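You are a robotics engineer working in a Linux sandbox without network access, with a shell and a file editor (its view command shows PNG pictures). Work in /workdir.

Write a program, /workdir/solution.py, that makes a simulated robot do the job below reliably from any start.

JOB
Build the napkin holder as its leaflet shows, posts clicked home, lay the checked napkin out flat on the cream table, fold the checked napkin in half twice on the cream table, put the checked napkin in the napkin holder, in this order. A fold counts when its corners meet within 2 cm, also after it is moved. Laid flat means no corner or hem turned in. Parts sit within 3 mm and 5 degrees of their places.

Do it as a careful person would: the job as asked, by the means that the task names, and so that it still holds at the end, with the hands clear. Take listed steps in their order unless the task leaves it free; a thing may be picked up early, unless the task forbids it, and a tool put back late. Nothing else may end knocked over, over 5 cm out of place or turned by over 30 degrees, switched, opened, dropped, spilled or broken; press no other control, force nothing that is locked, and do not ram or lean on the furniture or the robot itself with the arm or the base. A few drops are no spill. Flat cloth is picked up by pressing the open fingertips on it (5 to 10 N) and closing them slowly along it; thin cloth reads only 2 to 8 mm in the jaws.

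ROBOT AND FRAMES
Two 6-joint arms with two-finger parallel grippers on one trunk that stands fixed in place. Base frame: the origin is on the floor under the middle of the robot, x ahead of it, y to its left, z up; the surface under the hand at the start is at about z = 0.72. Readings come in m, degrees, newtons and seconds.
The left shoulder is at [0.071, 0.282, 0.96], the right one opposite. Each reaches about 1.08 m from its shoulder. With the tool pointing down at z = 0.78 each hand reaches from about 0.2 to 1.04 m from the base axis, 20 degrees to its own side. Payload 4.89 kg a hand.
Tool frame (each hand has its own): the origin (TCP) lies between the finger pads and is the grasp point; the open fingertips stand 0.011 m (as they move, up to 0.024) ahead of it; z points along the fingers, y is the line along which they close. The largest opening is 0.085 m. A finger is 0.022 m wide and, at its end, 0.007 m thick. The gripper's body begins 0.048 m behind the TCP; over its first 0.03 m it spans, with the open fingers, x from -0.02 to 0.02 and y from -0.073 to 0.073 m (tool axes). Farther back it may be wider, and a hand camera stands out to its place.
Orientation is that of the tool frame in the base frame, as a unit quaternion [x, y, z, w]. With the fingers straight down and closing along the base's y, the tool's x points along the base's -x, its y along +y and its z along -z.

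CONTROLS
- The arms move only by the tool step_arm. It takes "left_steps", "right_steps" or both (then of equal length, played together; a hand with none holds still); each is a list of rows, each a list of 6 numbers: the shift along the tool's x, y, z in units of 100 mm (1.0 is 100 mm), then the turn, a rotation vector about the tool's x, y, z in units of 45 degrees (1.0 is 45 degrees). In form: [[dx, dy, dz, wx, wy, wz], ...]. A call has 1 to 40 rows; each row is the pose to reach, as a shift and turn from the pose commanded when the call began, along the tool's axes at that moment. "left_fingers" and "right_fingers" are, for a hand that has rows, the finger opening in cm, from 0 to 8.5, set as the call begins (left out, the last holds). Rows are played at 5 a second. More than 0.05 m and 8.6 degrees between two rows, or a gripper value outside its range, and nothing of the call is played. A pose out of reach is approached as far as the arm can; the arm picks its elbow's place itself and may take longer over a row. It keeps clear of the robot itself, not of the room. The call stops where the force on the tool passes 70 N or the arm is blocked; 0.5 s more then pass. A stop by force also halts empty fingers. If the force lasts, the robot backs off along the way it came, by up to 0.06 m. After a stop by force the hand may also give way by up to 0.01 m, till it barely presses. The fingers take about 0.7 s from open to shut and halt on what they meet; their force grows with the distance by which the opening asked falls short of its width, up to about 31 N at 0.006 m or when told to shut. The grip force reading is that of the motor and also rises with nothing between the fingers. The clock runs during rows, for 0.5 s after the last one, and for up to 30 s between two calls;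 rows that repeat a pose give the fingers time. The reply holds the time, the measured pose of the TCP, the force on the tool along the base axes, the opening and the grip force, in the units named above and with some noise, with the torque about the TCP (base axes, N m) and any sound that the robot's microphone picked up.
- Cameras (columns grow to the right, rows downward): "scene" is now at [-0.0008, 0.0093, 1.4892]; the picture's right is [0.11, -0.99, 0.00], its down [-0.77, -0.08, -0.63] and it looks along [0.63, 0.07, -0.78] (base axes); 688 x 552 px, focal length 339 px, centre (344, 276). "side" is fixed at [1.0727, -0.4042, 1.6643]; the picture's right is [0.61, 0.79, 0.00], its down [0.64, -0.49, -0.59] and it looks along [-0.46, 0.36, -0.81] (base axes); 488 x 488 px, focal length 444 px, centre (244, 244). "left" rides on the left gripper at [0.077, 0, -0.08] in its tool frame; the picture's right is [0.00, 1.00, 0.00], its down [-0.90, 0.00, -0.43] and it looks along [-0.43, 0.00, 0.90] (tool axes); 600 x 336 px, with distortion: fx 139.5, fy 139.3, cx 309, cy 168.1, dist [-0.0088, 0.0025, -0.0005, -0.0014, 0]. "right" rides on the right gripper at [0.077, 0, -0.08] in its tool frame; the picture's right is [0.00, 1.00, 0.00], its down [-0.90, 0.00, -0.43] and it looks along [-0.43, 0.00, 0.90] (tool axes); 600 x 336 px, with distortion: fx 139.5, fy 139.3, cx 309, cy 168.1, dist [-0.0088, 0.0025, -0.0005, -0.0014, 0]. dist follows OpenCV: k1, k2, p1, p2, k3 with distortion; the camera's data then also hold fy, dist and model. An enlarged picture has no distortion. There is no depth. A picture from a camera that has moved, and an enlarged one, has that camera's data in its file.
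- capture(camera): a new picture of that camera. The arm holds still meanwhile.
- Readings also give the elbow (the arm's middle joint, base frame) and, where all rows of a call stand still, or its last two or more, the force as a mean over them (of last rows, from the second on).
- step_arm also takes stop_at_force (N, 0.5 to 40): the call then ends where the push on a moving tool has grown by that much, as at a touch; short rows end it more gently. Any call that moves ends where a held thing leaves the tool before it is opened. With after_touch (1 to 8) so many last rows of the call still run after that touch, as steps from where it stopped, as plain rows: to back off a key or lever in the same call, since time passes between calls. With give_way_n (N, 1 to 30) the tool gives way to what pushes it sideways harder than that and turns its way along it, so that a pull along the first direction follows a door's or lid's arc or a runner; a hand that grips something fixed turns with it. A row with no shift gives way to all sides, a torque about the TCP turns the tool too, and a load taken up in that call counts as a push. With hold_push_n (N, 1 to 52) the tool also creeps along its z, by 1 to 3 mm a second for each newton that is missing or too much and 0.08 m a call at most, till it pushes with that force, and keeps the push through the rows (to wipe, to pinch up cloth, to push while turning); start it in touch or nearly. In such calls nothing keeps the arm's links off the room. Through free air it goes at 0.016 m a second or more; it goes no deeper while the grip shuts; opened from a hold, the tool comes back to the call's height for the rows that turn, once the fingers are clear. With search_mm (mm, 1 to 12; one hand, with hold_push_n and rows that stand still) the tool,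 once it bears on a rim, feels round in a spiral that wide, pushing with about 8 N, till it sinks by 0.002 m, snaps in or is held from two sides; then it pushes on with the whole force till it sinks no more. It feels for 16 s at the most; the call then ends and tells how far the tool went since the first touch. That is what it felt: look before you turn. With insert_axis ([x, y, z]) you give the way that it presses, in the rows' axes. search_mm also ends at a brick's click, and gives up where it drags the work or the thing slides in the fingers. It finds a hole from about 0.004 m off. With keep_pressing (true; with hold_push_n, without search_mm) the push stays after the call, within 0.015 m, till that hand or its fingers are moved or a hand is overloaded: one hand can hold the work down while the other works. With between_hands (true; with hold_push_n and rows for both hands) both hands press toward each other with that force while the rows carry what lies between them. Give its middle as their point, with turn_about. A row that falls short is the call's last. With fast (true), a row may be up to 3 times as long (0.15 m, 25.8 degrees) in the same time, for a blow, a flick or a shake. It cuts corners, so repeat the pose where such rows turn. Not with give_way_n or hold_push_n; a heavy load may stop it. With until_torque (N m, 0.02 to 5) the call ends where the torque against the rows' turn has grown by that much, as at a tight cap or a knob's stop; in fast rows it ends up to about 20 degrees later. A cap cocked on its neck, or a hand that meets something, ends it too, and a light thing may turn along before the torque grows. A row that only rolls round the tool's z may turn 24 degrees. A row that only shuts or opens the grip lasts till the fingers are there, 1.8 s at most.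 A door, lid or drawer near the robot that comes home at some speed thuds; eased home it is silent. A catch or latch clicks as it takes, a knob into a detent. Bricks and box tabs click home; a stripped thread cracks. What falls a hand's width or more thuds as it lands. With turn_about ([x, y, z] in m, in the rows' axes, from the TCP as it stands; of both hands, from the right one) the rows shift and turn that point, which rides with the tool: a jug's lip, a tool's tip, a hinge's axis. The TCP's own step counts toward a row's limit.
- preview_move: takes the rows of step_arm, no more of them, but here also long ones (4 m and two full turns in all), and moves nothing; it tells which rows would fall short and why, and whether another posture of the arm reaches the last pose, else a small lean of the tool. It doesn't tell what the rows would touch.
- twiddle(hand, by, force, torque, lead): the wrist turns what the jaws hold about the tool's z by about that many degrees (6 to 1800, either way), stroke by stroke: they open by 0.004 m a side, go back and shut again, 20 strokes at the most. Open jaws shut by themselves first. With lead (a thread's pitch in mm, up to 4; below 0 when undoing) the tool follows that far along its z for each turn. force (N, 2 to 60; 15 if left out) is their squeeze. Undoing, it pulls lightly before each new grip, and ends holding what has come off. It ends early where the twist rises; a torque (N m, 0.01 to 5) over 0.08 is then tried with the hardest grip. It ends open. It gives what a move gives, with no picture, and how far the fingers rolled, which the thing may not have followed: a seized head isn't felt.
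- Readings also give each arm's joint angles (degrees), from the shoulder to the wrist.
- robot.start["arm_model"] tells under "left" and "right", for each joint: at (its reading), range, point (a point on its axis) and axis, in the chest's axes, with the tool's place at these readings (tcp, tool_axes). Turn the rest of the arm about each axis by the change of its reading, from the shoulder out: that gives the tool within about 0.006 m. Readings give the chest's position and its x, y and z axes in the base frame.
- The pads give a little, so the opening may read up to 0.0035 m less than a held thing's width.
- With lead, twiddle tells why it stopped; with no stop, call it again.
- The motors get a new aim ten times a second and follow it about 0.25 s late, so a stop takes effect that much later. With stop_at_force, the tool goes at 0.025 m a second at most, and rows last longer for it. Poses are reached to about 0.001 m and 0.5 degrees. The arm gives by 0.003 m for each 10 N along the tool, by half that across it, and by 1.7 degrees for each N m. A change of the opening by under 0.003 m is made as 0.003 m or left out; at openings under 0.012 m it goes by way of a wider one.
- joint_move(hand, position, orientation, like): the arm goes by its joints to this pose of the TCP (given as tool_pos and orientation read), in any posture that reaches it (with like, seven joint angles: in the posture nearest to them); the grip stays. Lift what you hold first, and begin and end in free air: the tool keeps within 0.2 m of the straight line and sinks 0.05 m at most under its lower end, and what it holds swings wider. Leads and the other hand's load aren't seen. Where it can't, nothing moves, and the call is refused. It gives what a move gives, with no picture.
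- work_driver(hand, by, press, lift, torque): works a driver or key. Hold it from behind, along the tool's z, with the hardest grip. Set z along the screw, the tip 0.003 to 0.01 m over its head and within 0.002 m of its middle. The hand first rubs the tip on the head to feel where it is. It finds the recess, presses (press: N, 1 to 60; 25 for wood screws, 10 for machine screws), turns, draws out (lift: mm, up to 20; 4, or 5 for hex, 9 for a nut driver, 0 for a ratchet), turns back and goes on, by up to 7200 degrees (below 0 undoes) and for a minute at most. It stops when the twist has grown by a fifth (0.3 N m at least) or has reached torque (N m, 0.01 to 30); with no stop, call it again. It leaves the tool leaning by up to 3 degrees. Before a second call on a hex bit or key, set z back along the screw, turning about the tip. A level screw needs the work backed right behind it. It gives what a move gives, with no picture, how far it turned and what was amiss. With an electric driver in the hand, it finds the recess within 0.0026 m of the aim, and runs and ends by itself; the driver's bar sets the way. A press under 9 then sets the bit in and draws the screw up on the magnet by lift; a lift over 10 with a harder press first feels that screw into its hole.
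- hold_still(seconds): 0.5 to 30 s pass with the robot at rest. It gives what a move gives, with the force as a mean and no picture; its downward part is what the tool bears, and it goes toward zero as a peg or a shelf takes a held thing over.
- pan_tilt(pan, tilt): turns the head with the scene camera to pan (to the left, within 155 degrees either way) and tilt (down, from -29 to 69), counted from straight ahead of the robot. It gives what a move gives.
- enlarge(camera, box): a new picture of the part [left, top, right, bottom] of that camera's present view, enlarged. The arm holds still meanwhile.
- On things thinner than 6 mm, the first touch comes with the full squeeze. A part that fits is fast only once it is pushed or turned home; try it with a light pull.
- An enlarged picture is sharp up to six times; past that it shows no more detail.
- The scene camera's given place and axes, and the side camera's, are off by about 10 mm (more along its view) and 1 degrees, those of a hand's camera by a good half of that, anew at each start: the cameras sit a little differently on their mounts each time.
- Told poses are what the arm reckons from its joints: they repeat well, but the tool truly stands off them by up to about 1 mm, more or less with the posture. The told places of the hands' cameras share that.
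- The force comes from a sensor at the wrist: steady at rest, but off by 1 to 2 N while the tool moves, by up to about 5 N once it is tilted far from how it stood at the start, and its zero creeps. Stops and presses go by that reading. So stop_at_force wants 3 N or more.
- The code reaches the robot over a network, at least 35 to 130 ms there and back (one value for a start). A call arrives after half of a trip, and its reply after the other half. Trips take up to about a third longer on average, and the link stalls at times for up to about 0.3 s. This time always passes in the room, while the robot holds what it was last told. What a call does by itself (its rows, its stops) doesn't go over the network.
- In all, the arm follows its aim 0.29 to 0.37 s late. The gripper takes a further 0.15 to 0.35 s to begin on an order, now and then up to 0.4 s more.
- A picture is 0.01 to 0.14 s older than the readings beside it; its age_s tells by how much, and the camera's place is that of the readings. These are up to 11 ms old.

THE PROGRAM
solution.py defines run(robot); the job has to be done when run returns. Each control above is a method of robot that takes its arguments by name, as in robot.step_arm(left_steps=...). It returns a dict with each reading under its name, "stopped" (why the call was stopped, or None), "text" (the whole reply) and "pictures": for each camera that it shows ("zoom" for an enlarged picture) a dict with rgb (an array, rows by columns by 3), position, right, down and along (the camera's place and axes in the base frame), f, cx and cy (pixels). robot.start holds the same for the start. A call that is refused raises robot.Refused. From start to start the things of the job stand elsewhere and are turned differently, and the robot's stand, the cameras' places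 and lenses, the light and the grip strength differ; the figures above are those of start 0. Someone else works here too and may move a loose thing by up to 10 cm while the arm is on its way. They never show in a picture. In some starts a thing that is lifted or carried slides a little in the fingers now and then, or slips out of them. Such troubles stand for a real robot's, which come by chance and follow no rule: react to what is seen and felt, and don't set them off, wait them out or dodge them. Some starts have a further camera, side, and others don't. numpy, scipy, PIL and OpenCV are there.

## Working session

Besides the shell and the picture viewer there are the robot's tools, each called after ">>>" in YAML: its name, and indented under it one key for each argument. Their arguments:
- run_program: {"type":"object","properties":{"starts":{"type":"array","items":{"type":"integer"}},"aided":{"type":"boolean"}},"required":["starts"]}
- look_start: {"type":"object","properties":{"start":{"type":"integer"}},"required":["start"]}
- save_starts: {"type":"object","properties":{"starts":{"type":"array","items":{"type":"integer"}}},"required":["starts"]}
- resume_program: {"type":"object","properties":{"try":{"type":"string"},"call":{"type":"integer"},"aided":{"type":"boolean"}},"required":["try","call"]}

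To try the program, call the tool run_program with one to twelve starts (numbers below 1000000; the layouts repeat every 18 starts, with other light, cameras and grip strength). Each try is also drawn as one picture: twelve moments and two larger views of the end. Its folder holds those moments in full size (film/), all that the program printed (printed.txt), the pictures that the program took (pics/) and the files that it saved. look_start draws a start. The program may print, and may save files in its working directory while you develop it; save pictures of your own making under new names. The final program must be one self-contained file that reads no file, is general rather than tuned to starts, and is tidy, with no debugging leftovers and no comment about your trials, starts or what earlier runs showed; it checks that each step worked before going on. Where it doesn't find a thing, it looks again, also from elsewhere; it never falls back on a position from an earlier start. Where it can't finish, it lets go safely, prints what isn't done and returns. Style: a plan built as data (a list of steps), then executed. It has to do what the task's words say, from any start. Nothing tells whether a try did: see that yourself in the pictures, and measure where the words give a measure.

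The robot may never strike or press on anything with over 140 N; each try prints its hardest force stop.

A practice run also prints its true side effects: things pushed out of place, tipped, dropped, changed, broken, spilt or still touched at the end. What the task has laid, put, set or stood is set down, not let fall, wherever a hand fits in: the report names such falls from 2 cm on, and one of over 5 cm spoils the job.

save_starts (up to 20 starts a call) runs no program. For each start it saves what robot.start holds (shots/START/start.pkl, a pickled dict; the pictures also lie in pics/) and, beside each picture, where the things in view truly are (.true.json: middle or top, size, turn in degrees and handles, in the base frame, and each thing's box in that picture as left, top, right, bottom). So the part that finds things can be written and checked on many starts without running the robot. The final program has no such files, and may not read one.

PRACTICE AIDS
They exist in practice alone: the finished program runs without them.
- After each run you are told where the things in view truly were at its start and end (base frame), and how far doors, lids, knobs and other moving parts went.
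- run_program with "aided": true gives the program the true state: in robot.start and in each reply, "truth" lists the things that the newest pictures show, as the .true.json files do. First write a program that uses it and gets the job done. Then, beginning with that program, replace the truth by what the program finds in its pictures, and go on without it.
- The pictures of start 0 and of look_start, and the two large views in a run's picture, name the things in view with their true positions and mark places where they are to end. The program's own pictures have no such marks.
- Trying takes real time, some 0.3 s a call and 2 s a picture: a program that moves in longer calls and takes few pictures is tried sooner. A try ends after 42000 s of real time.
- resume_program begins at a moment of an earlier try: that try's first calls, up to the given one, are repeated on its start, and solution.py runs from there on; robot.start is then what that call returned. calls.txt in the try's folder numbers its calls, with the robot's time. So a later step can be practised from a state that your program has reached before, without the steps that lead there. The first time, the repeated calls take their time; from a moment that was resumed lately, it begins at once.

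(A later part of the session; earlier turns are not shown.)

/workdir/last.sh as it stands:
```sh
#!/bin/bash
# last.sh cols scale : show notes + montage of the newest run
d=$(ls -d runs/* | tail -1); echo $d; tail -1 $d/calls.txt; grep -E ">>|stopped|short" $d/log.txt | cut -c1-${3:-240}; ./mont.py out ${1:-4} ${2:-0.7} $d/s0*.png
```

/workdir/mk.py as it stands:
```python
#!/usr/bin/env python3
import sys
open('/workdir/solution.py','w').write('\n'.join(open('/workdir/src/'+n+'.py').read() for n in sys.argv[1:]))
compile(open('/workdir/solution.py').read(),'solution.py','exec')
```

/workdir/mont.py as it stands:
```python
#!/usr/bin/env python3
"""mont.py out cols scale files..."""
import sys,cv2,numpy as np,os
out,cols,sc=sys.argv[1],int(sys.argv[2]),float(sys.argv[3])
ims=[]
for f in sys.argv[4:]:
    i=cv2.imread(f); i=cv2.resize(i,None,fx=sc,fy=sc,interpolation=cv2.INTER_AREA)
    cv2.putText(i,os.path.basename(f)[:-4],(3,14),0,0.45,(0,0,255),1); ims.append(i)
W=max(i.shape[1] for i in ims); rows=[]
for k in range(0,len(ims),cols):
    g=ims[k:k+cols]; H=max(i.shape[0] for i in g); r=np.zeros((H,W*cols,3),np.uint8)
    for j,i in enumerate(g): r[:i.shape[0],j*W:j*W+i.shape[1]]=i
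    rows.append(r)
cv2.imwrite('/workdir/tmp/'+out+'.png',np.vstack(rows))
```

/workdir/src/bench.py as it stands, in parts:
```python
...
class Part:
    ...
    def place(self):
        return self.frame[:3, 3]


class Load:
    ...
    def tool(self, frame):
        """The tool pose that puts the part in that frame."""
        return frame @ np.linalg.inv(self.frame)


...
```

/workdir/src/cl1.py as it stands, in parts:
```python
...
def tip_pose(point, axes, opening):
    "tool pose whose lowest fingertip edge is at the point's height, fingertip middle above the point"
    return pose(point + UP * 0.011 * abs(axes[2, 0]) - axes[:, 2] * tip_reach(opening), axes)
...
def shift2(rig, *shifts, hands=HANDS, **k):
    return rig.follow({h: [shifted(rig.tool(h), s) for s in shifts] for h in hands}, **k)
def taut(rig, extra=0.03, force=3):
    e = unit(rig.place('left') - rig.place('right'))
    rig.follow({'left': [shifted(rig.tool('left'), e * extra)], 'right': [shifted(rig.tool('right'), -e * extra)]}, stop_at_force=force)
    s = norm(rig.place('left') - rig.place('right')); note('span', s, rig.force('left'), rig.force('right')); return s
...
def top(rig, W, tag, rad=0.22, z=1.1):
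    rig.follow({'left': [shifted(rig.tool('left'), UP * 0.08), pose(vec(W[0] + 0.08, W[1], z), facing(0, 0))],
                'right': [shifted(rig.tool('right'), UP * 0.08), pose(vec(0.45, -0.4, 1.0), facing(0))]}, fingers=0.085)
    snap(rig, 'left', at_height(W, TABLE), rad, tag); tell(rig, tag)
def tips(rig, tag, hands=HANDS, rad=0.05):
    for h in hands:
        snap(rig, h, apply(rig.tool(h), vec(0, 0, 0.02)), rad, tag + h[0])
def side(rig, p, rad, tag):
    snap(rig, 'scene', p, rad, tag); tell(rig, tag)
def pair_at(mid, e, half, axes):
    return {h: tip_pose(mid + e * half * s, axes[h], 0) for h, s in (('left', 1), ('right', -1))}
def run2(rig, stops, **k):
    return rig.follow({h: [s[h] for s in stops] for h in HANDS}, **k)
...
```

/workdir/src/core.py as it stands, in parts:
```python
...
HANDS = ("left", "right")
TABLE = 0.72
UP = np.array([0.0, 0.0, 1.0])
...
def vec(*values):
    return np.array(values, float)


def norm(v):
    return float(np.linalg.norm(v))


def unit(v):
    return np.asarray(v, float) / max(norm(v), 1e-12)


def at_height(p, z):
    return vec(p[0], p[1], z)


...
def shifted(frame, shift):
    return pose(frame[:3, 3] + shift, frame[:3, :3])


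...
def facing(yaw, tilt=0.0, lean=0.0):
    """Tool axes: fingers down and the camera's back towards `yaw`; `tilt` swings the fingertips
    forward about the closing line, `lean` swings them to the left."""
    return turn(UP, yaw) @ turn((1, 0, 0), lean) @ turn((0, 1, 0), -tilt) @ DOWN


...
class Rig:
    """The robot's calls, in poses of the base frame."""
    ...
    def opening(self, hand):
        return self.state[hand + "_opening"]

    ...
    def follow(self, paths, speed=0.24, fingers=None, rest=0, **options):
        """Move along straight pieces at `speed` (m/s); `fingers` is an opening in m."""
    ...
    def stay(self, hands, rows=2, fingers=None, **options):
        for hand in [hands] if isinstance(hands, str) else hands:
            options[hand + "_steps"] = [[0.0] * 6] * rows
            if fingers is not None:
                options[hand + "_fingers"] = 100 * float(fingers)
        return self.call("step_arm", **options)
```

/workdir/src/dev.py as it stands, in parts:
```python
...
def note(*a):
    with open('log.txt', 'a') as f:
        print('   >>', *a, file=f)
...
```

```bash
cd /workdir && cat src/find.py src/bench.py
```

```text
# ---------------------------------------------------------------- finding things

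def ramp(values, zero, one):
    return np.clip((values - zero) / (one - zero), 0, 1)


def table_white(view):
    """The table's tint, taken from the brightest of what lies right below the camera."""
    colours = Plan(view.place, 0.5, 0.01).draw(view, view.logs).reshape(-1, 3)
    colours = colours[colours.max(1) < 5.55]
    white = np.median(colours[colours.sum(1) >= np.percentile(colours.sum(1), 85)], axis=0)
    return white - white.mean()


def colour_maps(view):
    """How much each pixel looks like the table, the plate, a post, a slat or the napkin."""
    red, green, blue = cv2.split(cv2.GaussianBlur(view.logs, (0, 0), 0.8) - view.white.astype(np.float32))
    warm, pink = red - blue, red + blue - 2 * green
    light = green - np.percentile(green, 90)
    return {"table": ramp(abs(warm), 0.11, 0.06) * ramp(abs(pink), 0.08, 0.04) * ramp(light, -0.9, -0.6),
            PLATE: ramp(warm, -0.07, -0.13) * ramp(warm, -0.4, -0.3) * ramp(pink, -0.04, 0),
            POST: ramp(pink, 0.02, 0.07) * ramp(pink, 0.42, 0.32) * ramp(warm, -0.13, -0.03),
            SLAT: ramp(warm, 0.15, 0.28) * ramp(pink, 0.06, 0.01),
            "napkin": ramp(warm, -0.28, -0.38)}


class Plan:
    """A square map of a level plane; rows run along x and columns along y."""

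    def __init__(self, middle, half, cell, z=TABLE):
        self.cell, self.count = cell, int(2 * half / cell)
        self.origin = vec(middle[0] - half, middle[1] - half, z)

    def places(self, cells):
        return self.origin + np.insert(np.asarray(cells, float), 2, 0, axis=-1) * self.cell

    def cells(self, places):
        return (np.asarray(places) - self.origin)[..., :2] / self.cell

    def draw(self, view, image):
        return view.sample(view.project(self.places(np.indices((self.count,) * 2).transpose(1, 2, 0))), image)


def lookup(view, mask, points, unseen):
    pixels = np.rint(view.project(points)).astype(int)
    shown = ((pixels >= 0) & (pixels < mask.shape[::-1])).all(-1)
    return np.where(shown, mask[pixels[..., 1] * shown, pixels[..., 0] * shown], unseen)


def resting(shape, axes, place):
    """The frame of the shape with these axes as it rests on the given point."""
    return pose(place - UP * (shape.corners @ axes.T)[:, 2].min(), axes)


def match_outline(view, mask, shape, axes, places, yaws, backdrop=None):
    """The resting frame, over the places and yaws, whose outline best fits the mask, and its score."""
    half = np.abs(axes) @ shape.half
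    spots = [np.linspace(-h + 0.002, h - 0.002, 2 if h < 0.01 else 3 if h < 0.05 else 7) for h in half[:2]]
    inner = np.array(list(itertools.product(*spots, (0.003, 2 * half[2] - 0.003))))
    gap = 0.004 + min(half[:2]) / 6
    rim = np.array([(x, side * (half[1] + gap), 0) for x in spots[0][::2] for side in (-1, 1)]
                   + [(side * (half[0] + gap), y, 0) for y in spots[1] for side in (-1, 1)])
    best = (-1.0, None)
    for yaw in yaws if len(places) else ():
        spin = turn(UP, yaw)
        around = places[:, None] + rim @ spin.T
        outer = np.minimum(lookup(view, mask, around, 0.3), lookup(view, mask, around + UP * 2 * half[2], 0.3))
        if backdrop is not None:
            outer = np.maximum(outer, 1 - lookup(view, backdrop, around, 0.3))
        scores = lookup(view, mask, places[:, None] + inner @ spin.T, 0.4).mean(1) - 0.6 * outer.mean(1)
        if scores.max() > best[0]:
            best = (float(scores.max()), resting(shape, spin @ axes, places[scores.argmax()]))
    return best


def find_plate(view):
    """The frame of the middle of the plate's top, or None."""
    maps, plan = colour_maps(view), Plan(view.place, 0.9, 0.01)
    solid = cv2.blur(np.nan_to_num(plan.draw(view, maps[PLATE])), (13, 13)) > 0.75
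    places = plan.places(np.argwhere(solid))
    for _ in range(3):
        score, frame = match_outline(view, maps[PLATE], SLAB, np.eye(3), places, range(0, 90, 5), maps["table"])
        if score < 0.3:
            break
        frame, share = best_around(lambda guess: fit_flat([view], PLATE, guess, (0.012, 0.008, 0.005, 0.003)), frame, 0.02)
        if share > 0.4:
            return frame
        places = places[np.linalg.norm(places - frame[:3, 3], axis=1) > 0.12]
    return None


def find_table(view, holder):
    """The corners, anticlockwise, of the part of the table top that reaches to just behind the plate."""
    plan = Plan(holder[:3, 3], 0.9, 0.005)
    bare = ndimage.binary_opening(plan.draw(view, colour_maps(view)["table"]) > 0.5, iterations=3)
    bare[int(plan.cells(holder[:3, 3] + 0.25)[0]):] = False
    labels, _ = ndimage.label(bare)
    near = np.linalg.norm(np.indices(bare.shape).T - plan.cells(holder[:3, 3]), axis=2).T * plan.cell < 0.22
    cells = np.argwhere(np.isin(labels, labels[near & bare])).astype(np.float32)
    if len(cells) < 1000:
        raise Trouble("the table does not show")
    box = cv2.boxPoints(cv2.minAreaRect(cells))
    return plan.places(cv2.convexHull(box)[:, 0])


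def inside(outline, points):
    """How far the points lie inside a convex outline that runs anticlockwise."""
    sides = np.roll(outline, -1, 0) - outline
    inward = np.cross(UP, sides / np.linalg.norm(sides, axis=1, keepdims=True))
    return ((np.asarray(points)[..., None, :] - outline) * inward).sum(-1).min(-1)


LYING, FLAT = turn((0, 1, 0), 90), turn((1, 0, 0), 90)
RESTS = {POST: [(LYING, range(yaw, yaw + 45, 9)) for yaw in (0, 45, 90, 135)] + [(np.eye(3), range(0, 90, 9))],
         SLAT: [(np.eye(3), range(0, 180, 3)), (FLAT, range(0, 180, 3))]}
END_FOR_END = pose(vec(0, 0, 0), turn((1, 0, 0), 180))


def find_parts(view, shape, places, count, others=()):
    """Up to `count` parts of that shape resting on the places, as (frame, share of edges that match)."""
    mask, found = colour_maps(view)[shape], []

    def erase(thing, frame):
        outline = cv2.convexHull(view.project(apply(frame, thing.corners)).clip(-1e4, 1e4).astype(np.int32))
        cv2.fillConvexPoly(mask, outline, 0.15)

    for thing, frame in others:
        if thing is shape:
            erase(thing, frame)
    for _ in range(count + 2):
        places = places[lookup(view, mask, places + UP * 0.01, 0) > 0.4]
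        fits = []
        for axes, yaws in RESTS[shape]:
            score, frame = match_outline(view, mask, shape, axes, places, yaws)
            for guess in ([frame, frame @ END_FOR_END] if shape is POST else [frame]) if score > 0.4 else ():
                fitted, share = fit_flat([view], shape, guess, others=others)
                fits.append((share + 0.5 * score, share, fitted))
        if not fits or len(found) == count:
            break
        _, share, frame = max(fits, key=lambda fit: fit[0])
        erase(shape, frame)
        if share > 0.3:
            found.append((frame, share))
    return found


# ---------------------------------------------------------------- the work place and the ways through it

def block(middle, half, axes=None):
    return pose(middle, axes), np.asarray(half, float)


def block_of(shape, frame):
    return frame @ pose(shape.middle), shape.half


def room_around(balls, blocks):
    """The least distance between balls, rows of (middle, radius), and blocks."""
    frames, halves = np.array([b[0] for b in blocks]), np.array([b[1] for b in blocks])
    beyond = np.abs((balls[:, :3] - frames[:, None, :3, 3]) @ frames[:, :3, :3]) - halves[:, None]
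    return float((np.linalg.norm(np.maximum(beyond, 0), axis=2) + np.minimum(beyond.max(2), 0) - balls[:, 3]).min())


@functools.cache
def hand_balls(opening):
    """Balls that fill the hand and its camera; the larger ones are oversized to keep them farther off."""
    tip, y = tip_reach(opening), opening / 2
    half = [(x, y + 0.0035, tip - z, 0.0035) for x in (-0.008, 0, 0.008) for z in (0.003, 0.011)]
    half += [(x, y + 0.007, tip - z, 0.007) for x in (-0.004, 0.004) for z in (0.021, 0.033)]
    half += [(0, y + 0.016, tip - 0.052, 0.016), (0, 0.045 + opening / 8, -0.064, 0.024), (0, 0.015, -0.068, 0.024)]
    middle = [(0, 0, -0.105, 0.048), (0, 0, -0.15, 0.052), (0, 0, -0.2, 0.055), (0.083, 0, -0.09, 0.027)]
    return np.array(half + [(x, -y, z, r) for x, y, z, r in half] + middle)


class Part:
    def __init__(self, shape, frame):
        self.shape, self.frame = shape, frame

    @property
    def place(self):
        return self.frame[:3, 3]


class Load:
    """A part in a hand: `frame` is its frame in the tool's, `origin` where it was taken from."""

    def __init__(self, part, hand, grip, frame):
        self.shape, self.origin, self.hand, self.grip, self.frame = part.shape, part.frame, hand, grip, frame

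    def tool(self, frame):
        """The tool pose that puts the part in that frame."""
        return frame @ np.linalg.inv(self.frame)


class Bench:
    """What is known of the table and the things on it; moves the hands past them."""

    def __init__(self, robot):
        self.rig = Rig(robot)
        self.eyes = {hand: Eye(self.rig, hand) for hand in HANDS}
        self.holder = self.table = self.heap = self.load = None
        self.back = 2.0
        self.fitted, self.loose, self.clicked = {}, [], set()

    def things(self, skip=None):
        """The plate and the parts, as (shape, frame)."""
        if self.holder is None:
            return []
        return ([(PLATE, self.holder)] + [(shape, self.holder @ SEATS[seat]) for seat, shape in self.fitted.items()]
                + [(part.shape, part.frame) for part in self.loose if part is not skip])

    def blocks(self, skip=None):
        """All that the hands have to miss: table, trunk, whatever stands behind the work, and the things."""
        lean = turn((0, 1, 0), 30)
        blocks = [block((1, 0, TABLE - 1), (2, 2, 1)), block((-0.2, 0, 0.5), (0.3, 0.5, 0.58)),
                  block(vec(self.back, 0, TABLE) + lean[:, 0], (1, 2, 0.33), lean)]
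        blocks += [block_of(SLAB if shape is PLATE else shape, frame) for shape, frame in self.things(skip)]
        if self.holder is not None:
            blocks += [(self.holder @ pose(peg), vec(0.004, 0.004, 0.009)) for peg in PEGS]
        return blocks + ([] if self.heap is None else [self.heap])

    def room(self, hand, tool, opening, blocks, loaded=False):
        """The least distance of hand and wrist from the blocks; below 0 also where the arm can't take the pose."""
        arm = self.rig.arms[hand]
        if arm.margin(tool) < 4:
            return -1.0
        balls = hand_balls(round(opening, 3)).copy()
        if loaded and self.load is not None and self.load.hand == hand:
            balls = np.r_[balls, np.c_[apply(self.load.frame, self.load.shape.corners), np.full(8, 0.005)]]
        balls[:, :3] = apply(tool, balls[:, :3])
        other_arm = block(arm.root * (1, -1, 1) + (0.09, 0, 0.24), (0.13, 0.14, 0.35))
        return room_around(np.r_[balls, np.c_[arm.solve(tool)[1][2:], np.full(3, 0.075)]], blocks + [other_arm])

    def passable(self, hand, stops, blocks):
        for begin, end in zip(stops, stops[1:]):
            between, angle = self.rig.arms[hand].line(begin, end)
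            count = 2 + int(max(norm(end[:3, 3] - begin[:3, 3]) / 0.04, angle / 8))
            if min(self.room(hand, between(k / count), 0.06, blocks, True) for k in range(1, count)) < 0:
                return False
        return True

    def travel(self, hand, goal, fingers=None, speed=0.24):
        """Up, across and down to the goal, by the lowest way that is free."""
        here, blocks, root = self.rig.tool(hand), self.blocks(), self.rig.arms[hand].root
        for height, drawn_in in itertools.product((0.83, 0.92, 1.05), (False, True)):
            stops = [shifted(frame, UP * max(0, height - frame[2, 3])) for frame in (here, goal)]
            if drawn_in:
                out = heading(stops[0][:3, 3] + stops[1][:3, 3] - 2 * root)
                yaw = sum(self.rig.arms[hand].yaw(frame) for frame in stops) / 2
                stops.insert(1, pose(at_height(root + direction(out) * 0.5, height + 0.05), facing(yaw)))
            if self.passable(hand, stops, blocks):
                break
        else:
            raise Trouble(f"no free way for the {hand} hand")
        stops = [b for a, b in zip([here] + stops, stops + [goal]) if not np.allclose(a, b)]
        reply = self.rig.move(hand, *stops or [goal], fingers=fingers, speed=speed)
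        if reply["stopped"] or norm(self.rig.place(hand) - goal[:3, 3]) > 0.01:
            raise Trouble(f"the {hand} hand did not get there: {reply['stopped']}")

    def park(self, hand):
        side = 1 if hand == "left" else -1
        spot = vec(0.33, side * 0.75, 1.08)
        if norm(self.rig.place(hand) - spot) > 0.05:
            self.travel(hand, pose(spot, facing(side * 20)))

    def take_over(self, hand):
        """Get the other arm out of this one's way."""
        self.park(HANDS[hand == "left"])

    def viewpoint(self, hand, target, distance, yaw=0.0):
        """A pose from which the hand's camera sees the target from as straight above as the arm allows."""
        out, blocks = heading(target - self.rig.arms[hand].root), self.blocks()
        for lean in (-10, 0, 10, 20, 30, 40, 50):
            tool = self.eyes[hand].aim(target, distance, turn(direction(out - 90), lean) @ facing(yaw))
            if self.room(hand, tool, 0.085, blocks) > 0.02:
                return tool
        return None

    def view(self, hand, points, distance, yaw=0.0):
        """Go and look at the points from above."""
        tool = self.viewpoint(hand, np.mean(points, axis=0), distance, yaw)
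        if tool is None:
            raise Trouble(f"the {hand} hand's camera can't get there")
        self.take_over(hand)
        self.travel(hand, tool, fingers=0.085)
        return self.eyes[hand].look(points)

    def nearer_hand(self, place):
        return min(HANDS, key=lambda hand: abs(norm(at_height(place - self.rig.arms[hand].root, 0)) - 0.5))

    def supports(self, middle, half, cell):
        """Points of a grid about `middle` on the table or on the plate."""
        plan = Plan(middle, half, cell)
        places = plan.places(np.argwhere(np.ones((plan.count,) * 2)))
        places = places[inside(self.table, places) > -0.01]
        on_plate = np.abs(apply(np.linalg.inv(self.holder), places)[:, :2]).max(1) < SLAB.half[0]
        places[on_plate, 2] = self.holder[2, 3]
        return places


def area(middle, half, height=0.05):
    """The corners of a box that stands on the table."""
    return at_height(middle, TABLE + height / 2) + SIGNS * (half, half, height / 2)


# ---------------------------------------------------------------- grips and regrips

SEATS = {("post", k): pose(PEGS[k] + UP * POST.half[2]) for k in range(4)}
SEATS |= {("slat", k): pose((PEGS[k] + PEGS[(k + 1) % 4]) / 2 + UP * 0.028, turn(UP, 90 * k)) for k in range(4)}
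LEFT_SLAT, NEAR_SLAT, RIGHT_SLAT, FAR_SLAT = (("slat", k) for k in range(4))
SYMMETRIES = {POST: [pose((0, 0, 0), turn(UP, 90 * k)) for k in range(4)],
              SLAT: [np.diag([a, b, a * b, 1.0]) for a in (1, -1) for b in (1, -1)]}


class Grip:
    """A tool pose in a part's frame, as deep as the fingertips can go and stay within the part's outline."""

    def __init__(self, shape, closing, angle, shift=0.0, spare=0.003):
        y = np.eye(3)[closing]
        z = turn(y, angle) @ np.eye(3)[3 - closing]
        x, point = np.cross(y, z), vec(shift, 0, 0)
        ahead = np.abs(z) > 0.1
        depth = ((shape.half - spare - point * np.sign(z) - 0.011 * np.abs(x))[ahead] / np.abs(z[ahead])).min()
        self.frame = pose(point + z * (min(depth, 0.018) - TIP), np.column_stack([x, y, z]))
        self.width, self.centred = 2 * shape.half[closing], shift == 0
        self.cost = 12 * abs(shift) + 40 * (spare - 0.003)
        ends = apply(np.linalg.inv(self.frame), shape.corners) - (0.077, 0, -0.08)
        self.cost += 0.6 * (np.degrees(np.arctan2(ends[:, 0], ends[:, 2])).max() > 21)


GRIPS = {POST: [Grip(POST, 1, quarter + angle) for quarter in (0, 90, 180, 270) for angle in (0, 20, 33, 45, 57, 70)],
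         SLAT: [Grip(SLAT, 1, angle, shift, spare) for angle in (-40, -20, 0, 20, 40)
                for shift in (0, -0.03, 0.03, -0.06, 0.06) for spare in (0.006, 0.016)]}
PLAY = 0.011


def backed(tool, shape):
    """Where a hand waits and looks before it goes to that pose."""
    return shifted(tool, UP * (0.04 if shape is POST else 0.06) - tool[:3, 2] * 0.05)


def holds(bench, shape, frame, blocks, hands=HANDS):
    """The ways to hold a part that rests in that frame: (hand, grip) -> (cost, tool pose)."""
    found = {}
    for symmetry, grip in itertools.product(SYMMETRIES[shape], GRIPS[shape]):
        tool = frame @ symmetry @ grip.frame
        if abs(tool[2, 1]) > 0.3 or tool[2, 2] > -0.5:
            continue
        for hand in hands:
            arm, opening = bench.rig.arms[hand], grip.width + PLAY
            margin = arm.margin(shifted(tool, UP * 0.1))
            if margin < 6 or bench.room(hand, tool, opening, blocks) < 0.001 or arm.margin(backed(tool, shape)) < 6:
                continue
            cost = (grip.cost + 1 + tool[2, 2] + max(0, 25 - margin) / 25 + 0.3 * (hand == "left")
                    + max(0, 0.012 - bench.room(hand, tool, opening, blocks[1:])) * 80)
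            if cost < found.get((hand, grip), (np.inf,))[0]:
                found[hand, grip] = cost, tool
    return found


def best_leg(first, second):
    """The cheapest way to hold a part at both ends of a carry, as (cost, hand, grip, pick pose, put pose)."""
    legs = [(1 + first[key][0] + second[key][0], *key, first[key][1], second[key][1]) for key in first if key in second]
    return min(legs, key=lambda leg: leg[0], default=(np.inf,) + (None,) * 4)


def rests(bench, part, blocks):
    """Free frames in which the part could be put down for a new grip."""
    reach = norm(part.shape.half) + 0.03
    free = [place for place in bench.supports(bench.holder[:3, 3], 0.5, 0.05)
            if inside(bench.table, place) > reach and room_around(np.r_[place + UP * (reach + 0.002), reach][None], blocks) > 0
            and room_around(np.r_[place + UP * 0.013, reach][None], blocks[1:3] + blocks[4:]) > 0
            and abs(np.abs(apply(np.linalg.inv(bench.holder), place)[:2]).max() - SLAB.half[0]) > reach]
    spots = []
    for place in sorted(free, key=lambda place: norm(place - part.place) + norm(place - bench.holder[:3, 3])):
        if len(spots) < 5 and all(norm(place - spot) > 0.12 for spot in spots):
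            spots.append(place)
    kinds = [(np.eye(3), yaw) for yaw in range(0, 90 if part.shape is POST else 180, 30)]
    kinds += [(LYING, yaw) for yaw in range(0, 360, 30) if part.shape is POST]
    return [resting(part.shape, turn(UP, yaw) @ axes, spot) for spot in spots for axes, yaw in kinds]


def route(bench, part, goal):
    """The cheapest way to get the part to the goal, with up to two regrips: its cost, its first leg and
    whether that leg ends at the goal."""
    blocks = bench.blocks(skip=part)
    start, end = holds(bench, part.shape, part.frame, blocks), holds(bench, part.shape, goal, blocks)
    direct = best_leg(start, end)
    options = [(direct[0], direct, True)]
    if start and end and direct[0] > 4:
        stops = [holds(bench, part.shape, frame, blocks) for frame in rests(bench, part, blocks)]
        lasts = [best_leg(stop, end)[0] for stop in stops]
        for stop, last in zip(stops, lasts):
            first = best_leg(start, stop)
            if first[0] < np.inf:
                last = min([last] + [best_leg(stop, other)[0] + more for other, more in zip(stops, lasts) if more < last])
                options.append((first[0] + last, first, False))
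    return min(options, key=lambda option: option[0])
```

```bash
cd /workdir
cat > src/e14.py <<'E'
def sweep(rig, spots, outs, yaws, o0=0.014, o1=0.084, push=6, rows=12):
    "spots: where the inner finger stays"
    F = {h: tip_pose(spots[h] + outs[h] * o0 / 2, facing(yaws[h]), o0) for h in spots}
    rig.follow({h: [shifted(rig.tool(h), UP * 0.05), shifted(F[h], UP * 0.05)] for h in F})
    rig.follow({h: [shifted(F[h], UP * 0.004)] for h in F}, fingers=o0, speed=0.06)
    rig.stay(list(F), 4, hold_push_n=push)
    d = (o1 - o0) / 2
    rig.follow({h: [shifted(rig.tool(h), outs[h] * d)] for h in F}, speed=d * 5 / rows, fingers=o1, hold_push_n=push)
def run(robot):
    rig = Rig(robot)
    W = vec(0.6, 0.075, TABLE); X, Y = vec(1, 0, 0), vec(0, 1, 0)
    o = 0.055
    a, b = vec(0.495, 0.236, TABLE), vec(0.462, -0.075, TABLE)
    out = {'left': unit(Y - X), 'right': unit(-X - Y)}; S = {'left': 1, 'right': -1}
    F = {h: tip_pose(c - out[h] * (m + o / 2), facing(-135 * S[h]), o) for h, c, m in zip(HANDS, (a, b), (0.008, 0.013))}
    rig.follow({h: [shifted(F[h], UP * 0.2)] for h in HANDS})
    rig.follow({h: [shifted(F[h], UP * 0.007)] for h in HANDS}, fingers=o)
    rig.stay(HANDS, 5, hold_push_n=6)
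    rig.follow({h: [shifted(rig.tool(h), -out[h] * o / 2)] for h in HANDS}, speed=o / 8, fingers=0, hold_push_n=6)
    note('pinch', [rig.opening(h) for h in HANDS])
    half = norm(rig.place('left') - rig.place('right')) / 2
    ax = lambda yaw: {h: facing(-yaw * S[h]) for h in HANDS}
    run2(rig, [pair_at(vec(0.52, W[1], TABLE + 0.12), Y, half, ax(110)), pair_at(vec(0.5, W[1], TABLE + 0.35), Y, half, ax(90)), pair_at(vec(0.42, W[1], TABLE + 0.35), Y, half, ax(90))])
    half = taut(rig, 0.04) / 2 - 0.004
    side(rig, vec(0.42, W[1], TABLE + 0.2), 0.22, 'hang')
    run2(rig, [pair_at(at_height(W + X * x, TABLE + z), Y, half, ax(t)) for x, z, t in ((-0.2, 0.33, 90), (-0.15, 0.29, 90), (0.08, 0.05, 55), (0.12, 0.012, 45))], speed=0.15)
    tips(rig, 'down')
    at = {h: at_height(rig.place(h), TABLE) for h in HANDS}
    rig.stay(HANDS, 5, fingers=0.06)
    shift2(rig, UP * 0.06)
    tips(rig, 'free', rad=0.08)
    out = {'left': unit(Y + X), 'right': unit(X - Y)}; yaws = {h: -45 * S[h] for h in HANDS}
    sweep(rig, {h: at[h] - out[h] * 0.06 for h in HANDS}, out, yaws)
    tips(rig, 'sw1', rad=0.06)
    sweep(rig, {h: at[h] - out[h] * 0.01 for h in HANDS}, out, yaws)
    tips(rig, 'sw2', rad=0.06)
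    top(rig, W, 'top', z=1.15)
E
./mk.py core eye fit dev cl1 e14
```

```text
(no output)
```

>>> resume_program:
  try: "029_start4"
  call: 138
  aided: true

```text
start 4: the program ran to its end; ended at 243 s after 29 calls; force stops 0; side effects: none; picture: runs/030_start4/film.png
truly, at the start (base frame, m): oak slat middle [0.427, -0.317, 0.736], turned -87.0 degrees; oak slat middle [0.388, -0.315, 0.736], turned -93.0 degrees; oak slat middle [0.605, -0.526, 0.736], turned 5.0 degrees; oak slat middle [0.613, -0.565, 0.736], turned 0.0 degrees; grooved post middle [0.5, -0.647, 0.735], turned 38.0 degrees; grooved post middle [0.418, -0.613, 0.735], turned -121.0 degrees; grooved post middle [0.614, -0.704, 0.735], turned 95.0 degrees; grooved post middle [0.608, -0.634, 0.735], turned 73.0 degrees; checked napkin middle [0.578, 0.047, 0.739], its own corners [[0.524, 0.048, 0.728], [0.571, -0.053, 0.723], [0.582, 0.127, 0.744], [0.543, 0.164, 0.721]], 19% lying open; cream table top [0.685, -0.67, 0.72], turned -90.0 degrees; napkin holder top [0.59, -0.355, 0.732], turned -90.0 degrees; napkin holder middle [0.59, -0.355, 0.73], turned -90.0 degrees
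truly, at the end (base frame, m): oak slat middle [0.427, -0.317, 0.736], turned -87.0 degrees; oak slat middle [0.388, -0.315, 0.736], turned -93.0 degrees; oak slat middle [0.605, -0.526, 0.736], turned 5.0 degrees; oak slat middle [0.613, -0.565, 0.736], turned 0.0 degrees; grooved post middle [0.5, -0.647, 0.735], turned 38.0 degrees; grooved post middle [0.418, -0.613, 0.735], turned -121.0 degrees; grooved post middle [0.614, -0.704, 0.735], turned 95.0 degrees; grooved post middle [0.608, -0.634, 0.735], turned 73.0 degrees; checked napkin middle [0.676, 0.109, 0.722], its own corners [[0.54, 0.214, 0.721], [0.492, -0.027, 0.721], [0.818, -0.074, 0.721], [0.841, 0.243, 0.732]], 90% lying open; cream table top [0.685, -0.67, 0.72], turned -90.0 degrees; napkin holder top [0.59, -0.355, 0.732], turned -90.0 degrees; napkin holder middle [0.59, -0.355, 0.73], turned -90.0 degrees
```

```bash
cd /workdir && ./last.sh 4 0.7 200
```

```text
runs/030_start4
167 243.1 s enlarge
   >> pinch [0.0025, 0.0014]
#6 t=214.1 real=167 step_arm {'stop_at_force': 3, 'left_steps': 1, 'right_steps': 1} | l [0.4201, 0.1922, 1.0915] F[-0.7, -0.9, -0.3] o=0.0022 g=41.9 | r [0.4196, -0.0408, 1.0911] F[-0.8, 0.2, -0.5] o
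   >> span 0.23300087982666504 [-0.7 -0.9 -0.3] [-0.8  0.2 -0.5]
   >> hang [[0.366, 0.226, 0.827], [0.421, -0.064, 0.795], [0.401, -0.044, 1.061], [0.42, 0.188, 1.056]] open 0.13 top 1.088 sides [0.297 0.267 0.233 0.238]
   >> top [[0.54, 0.214, 0.721], [0.492, -0.027, 0.721], [0.818, -0.074, 0.721], [0.841, 0.243, 0.732]] open 0.9 top 0.746 sides [0.246 0.329 0.318 0.303]
```

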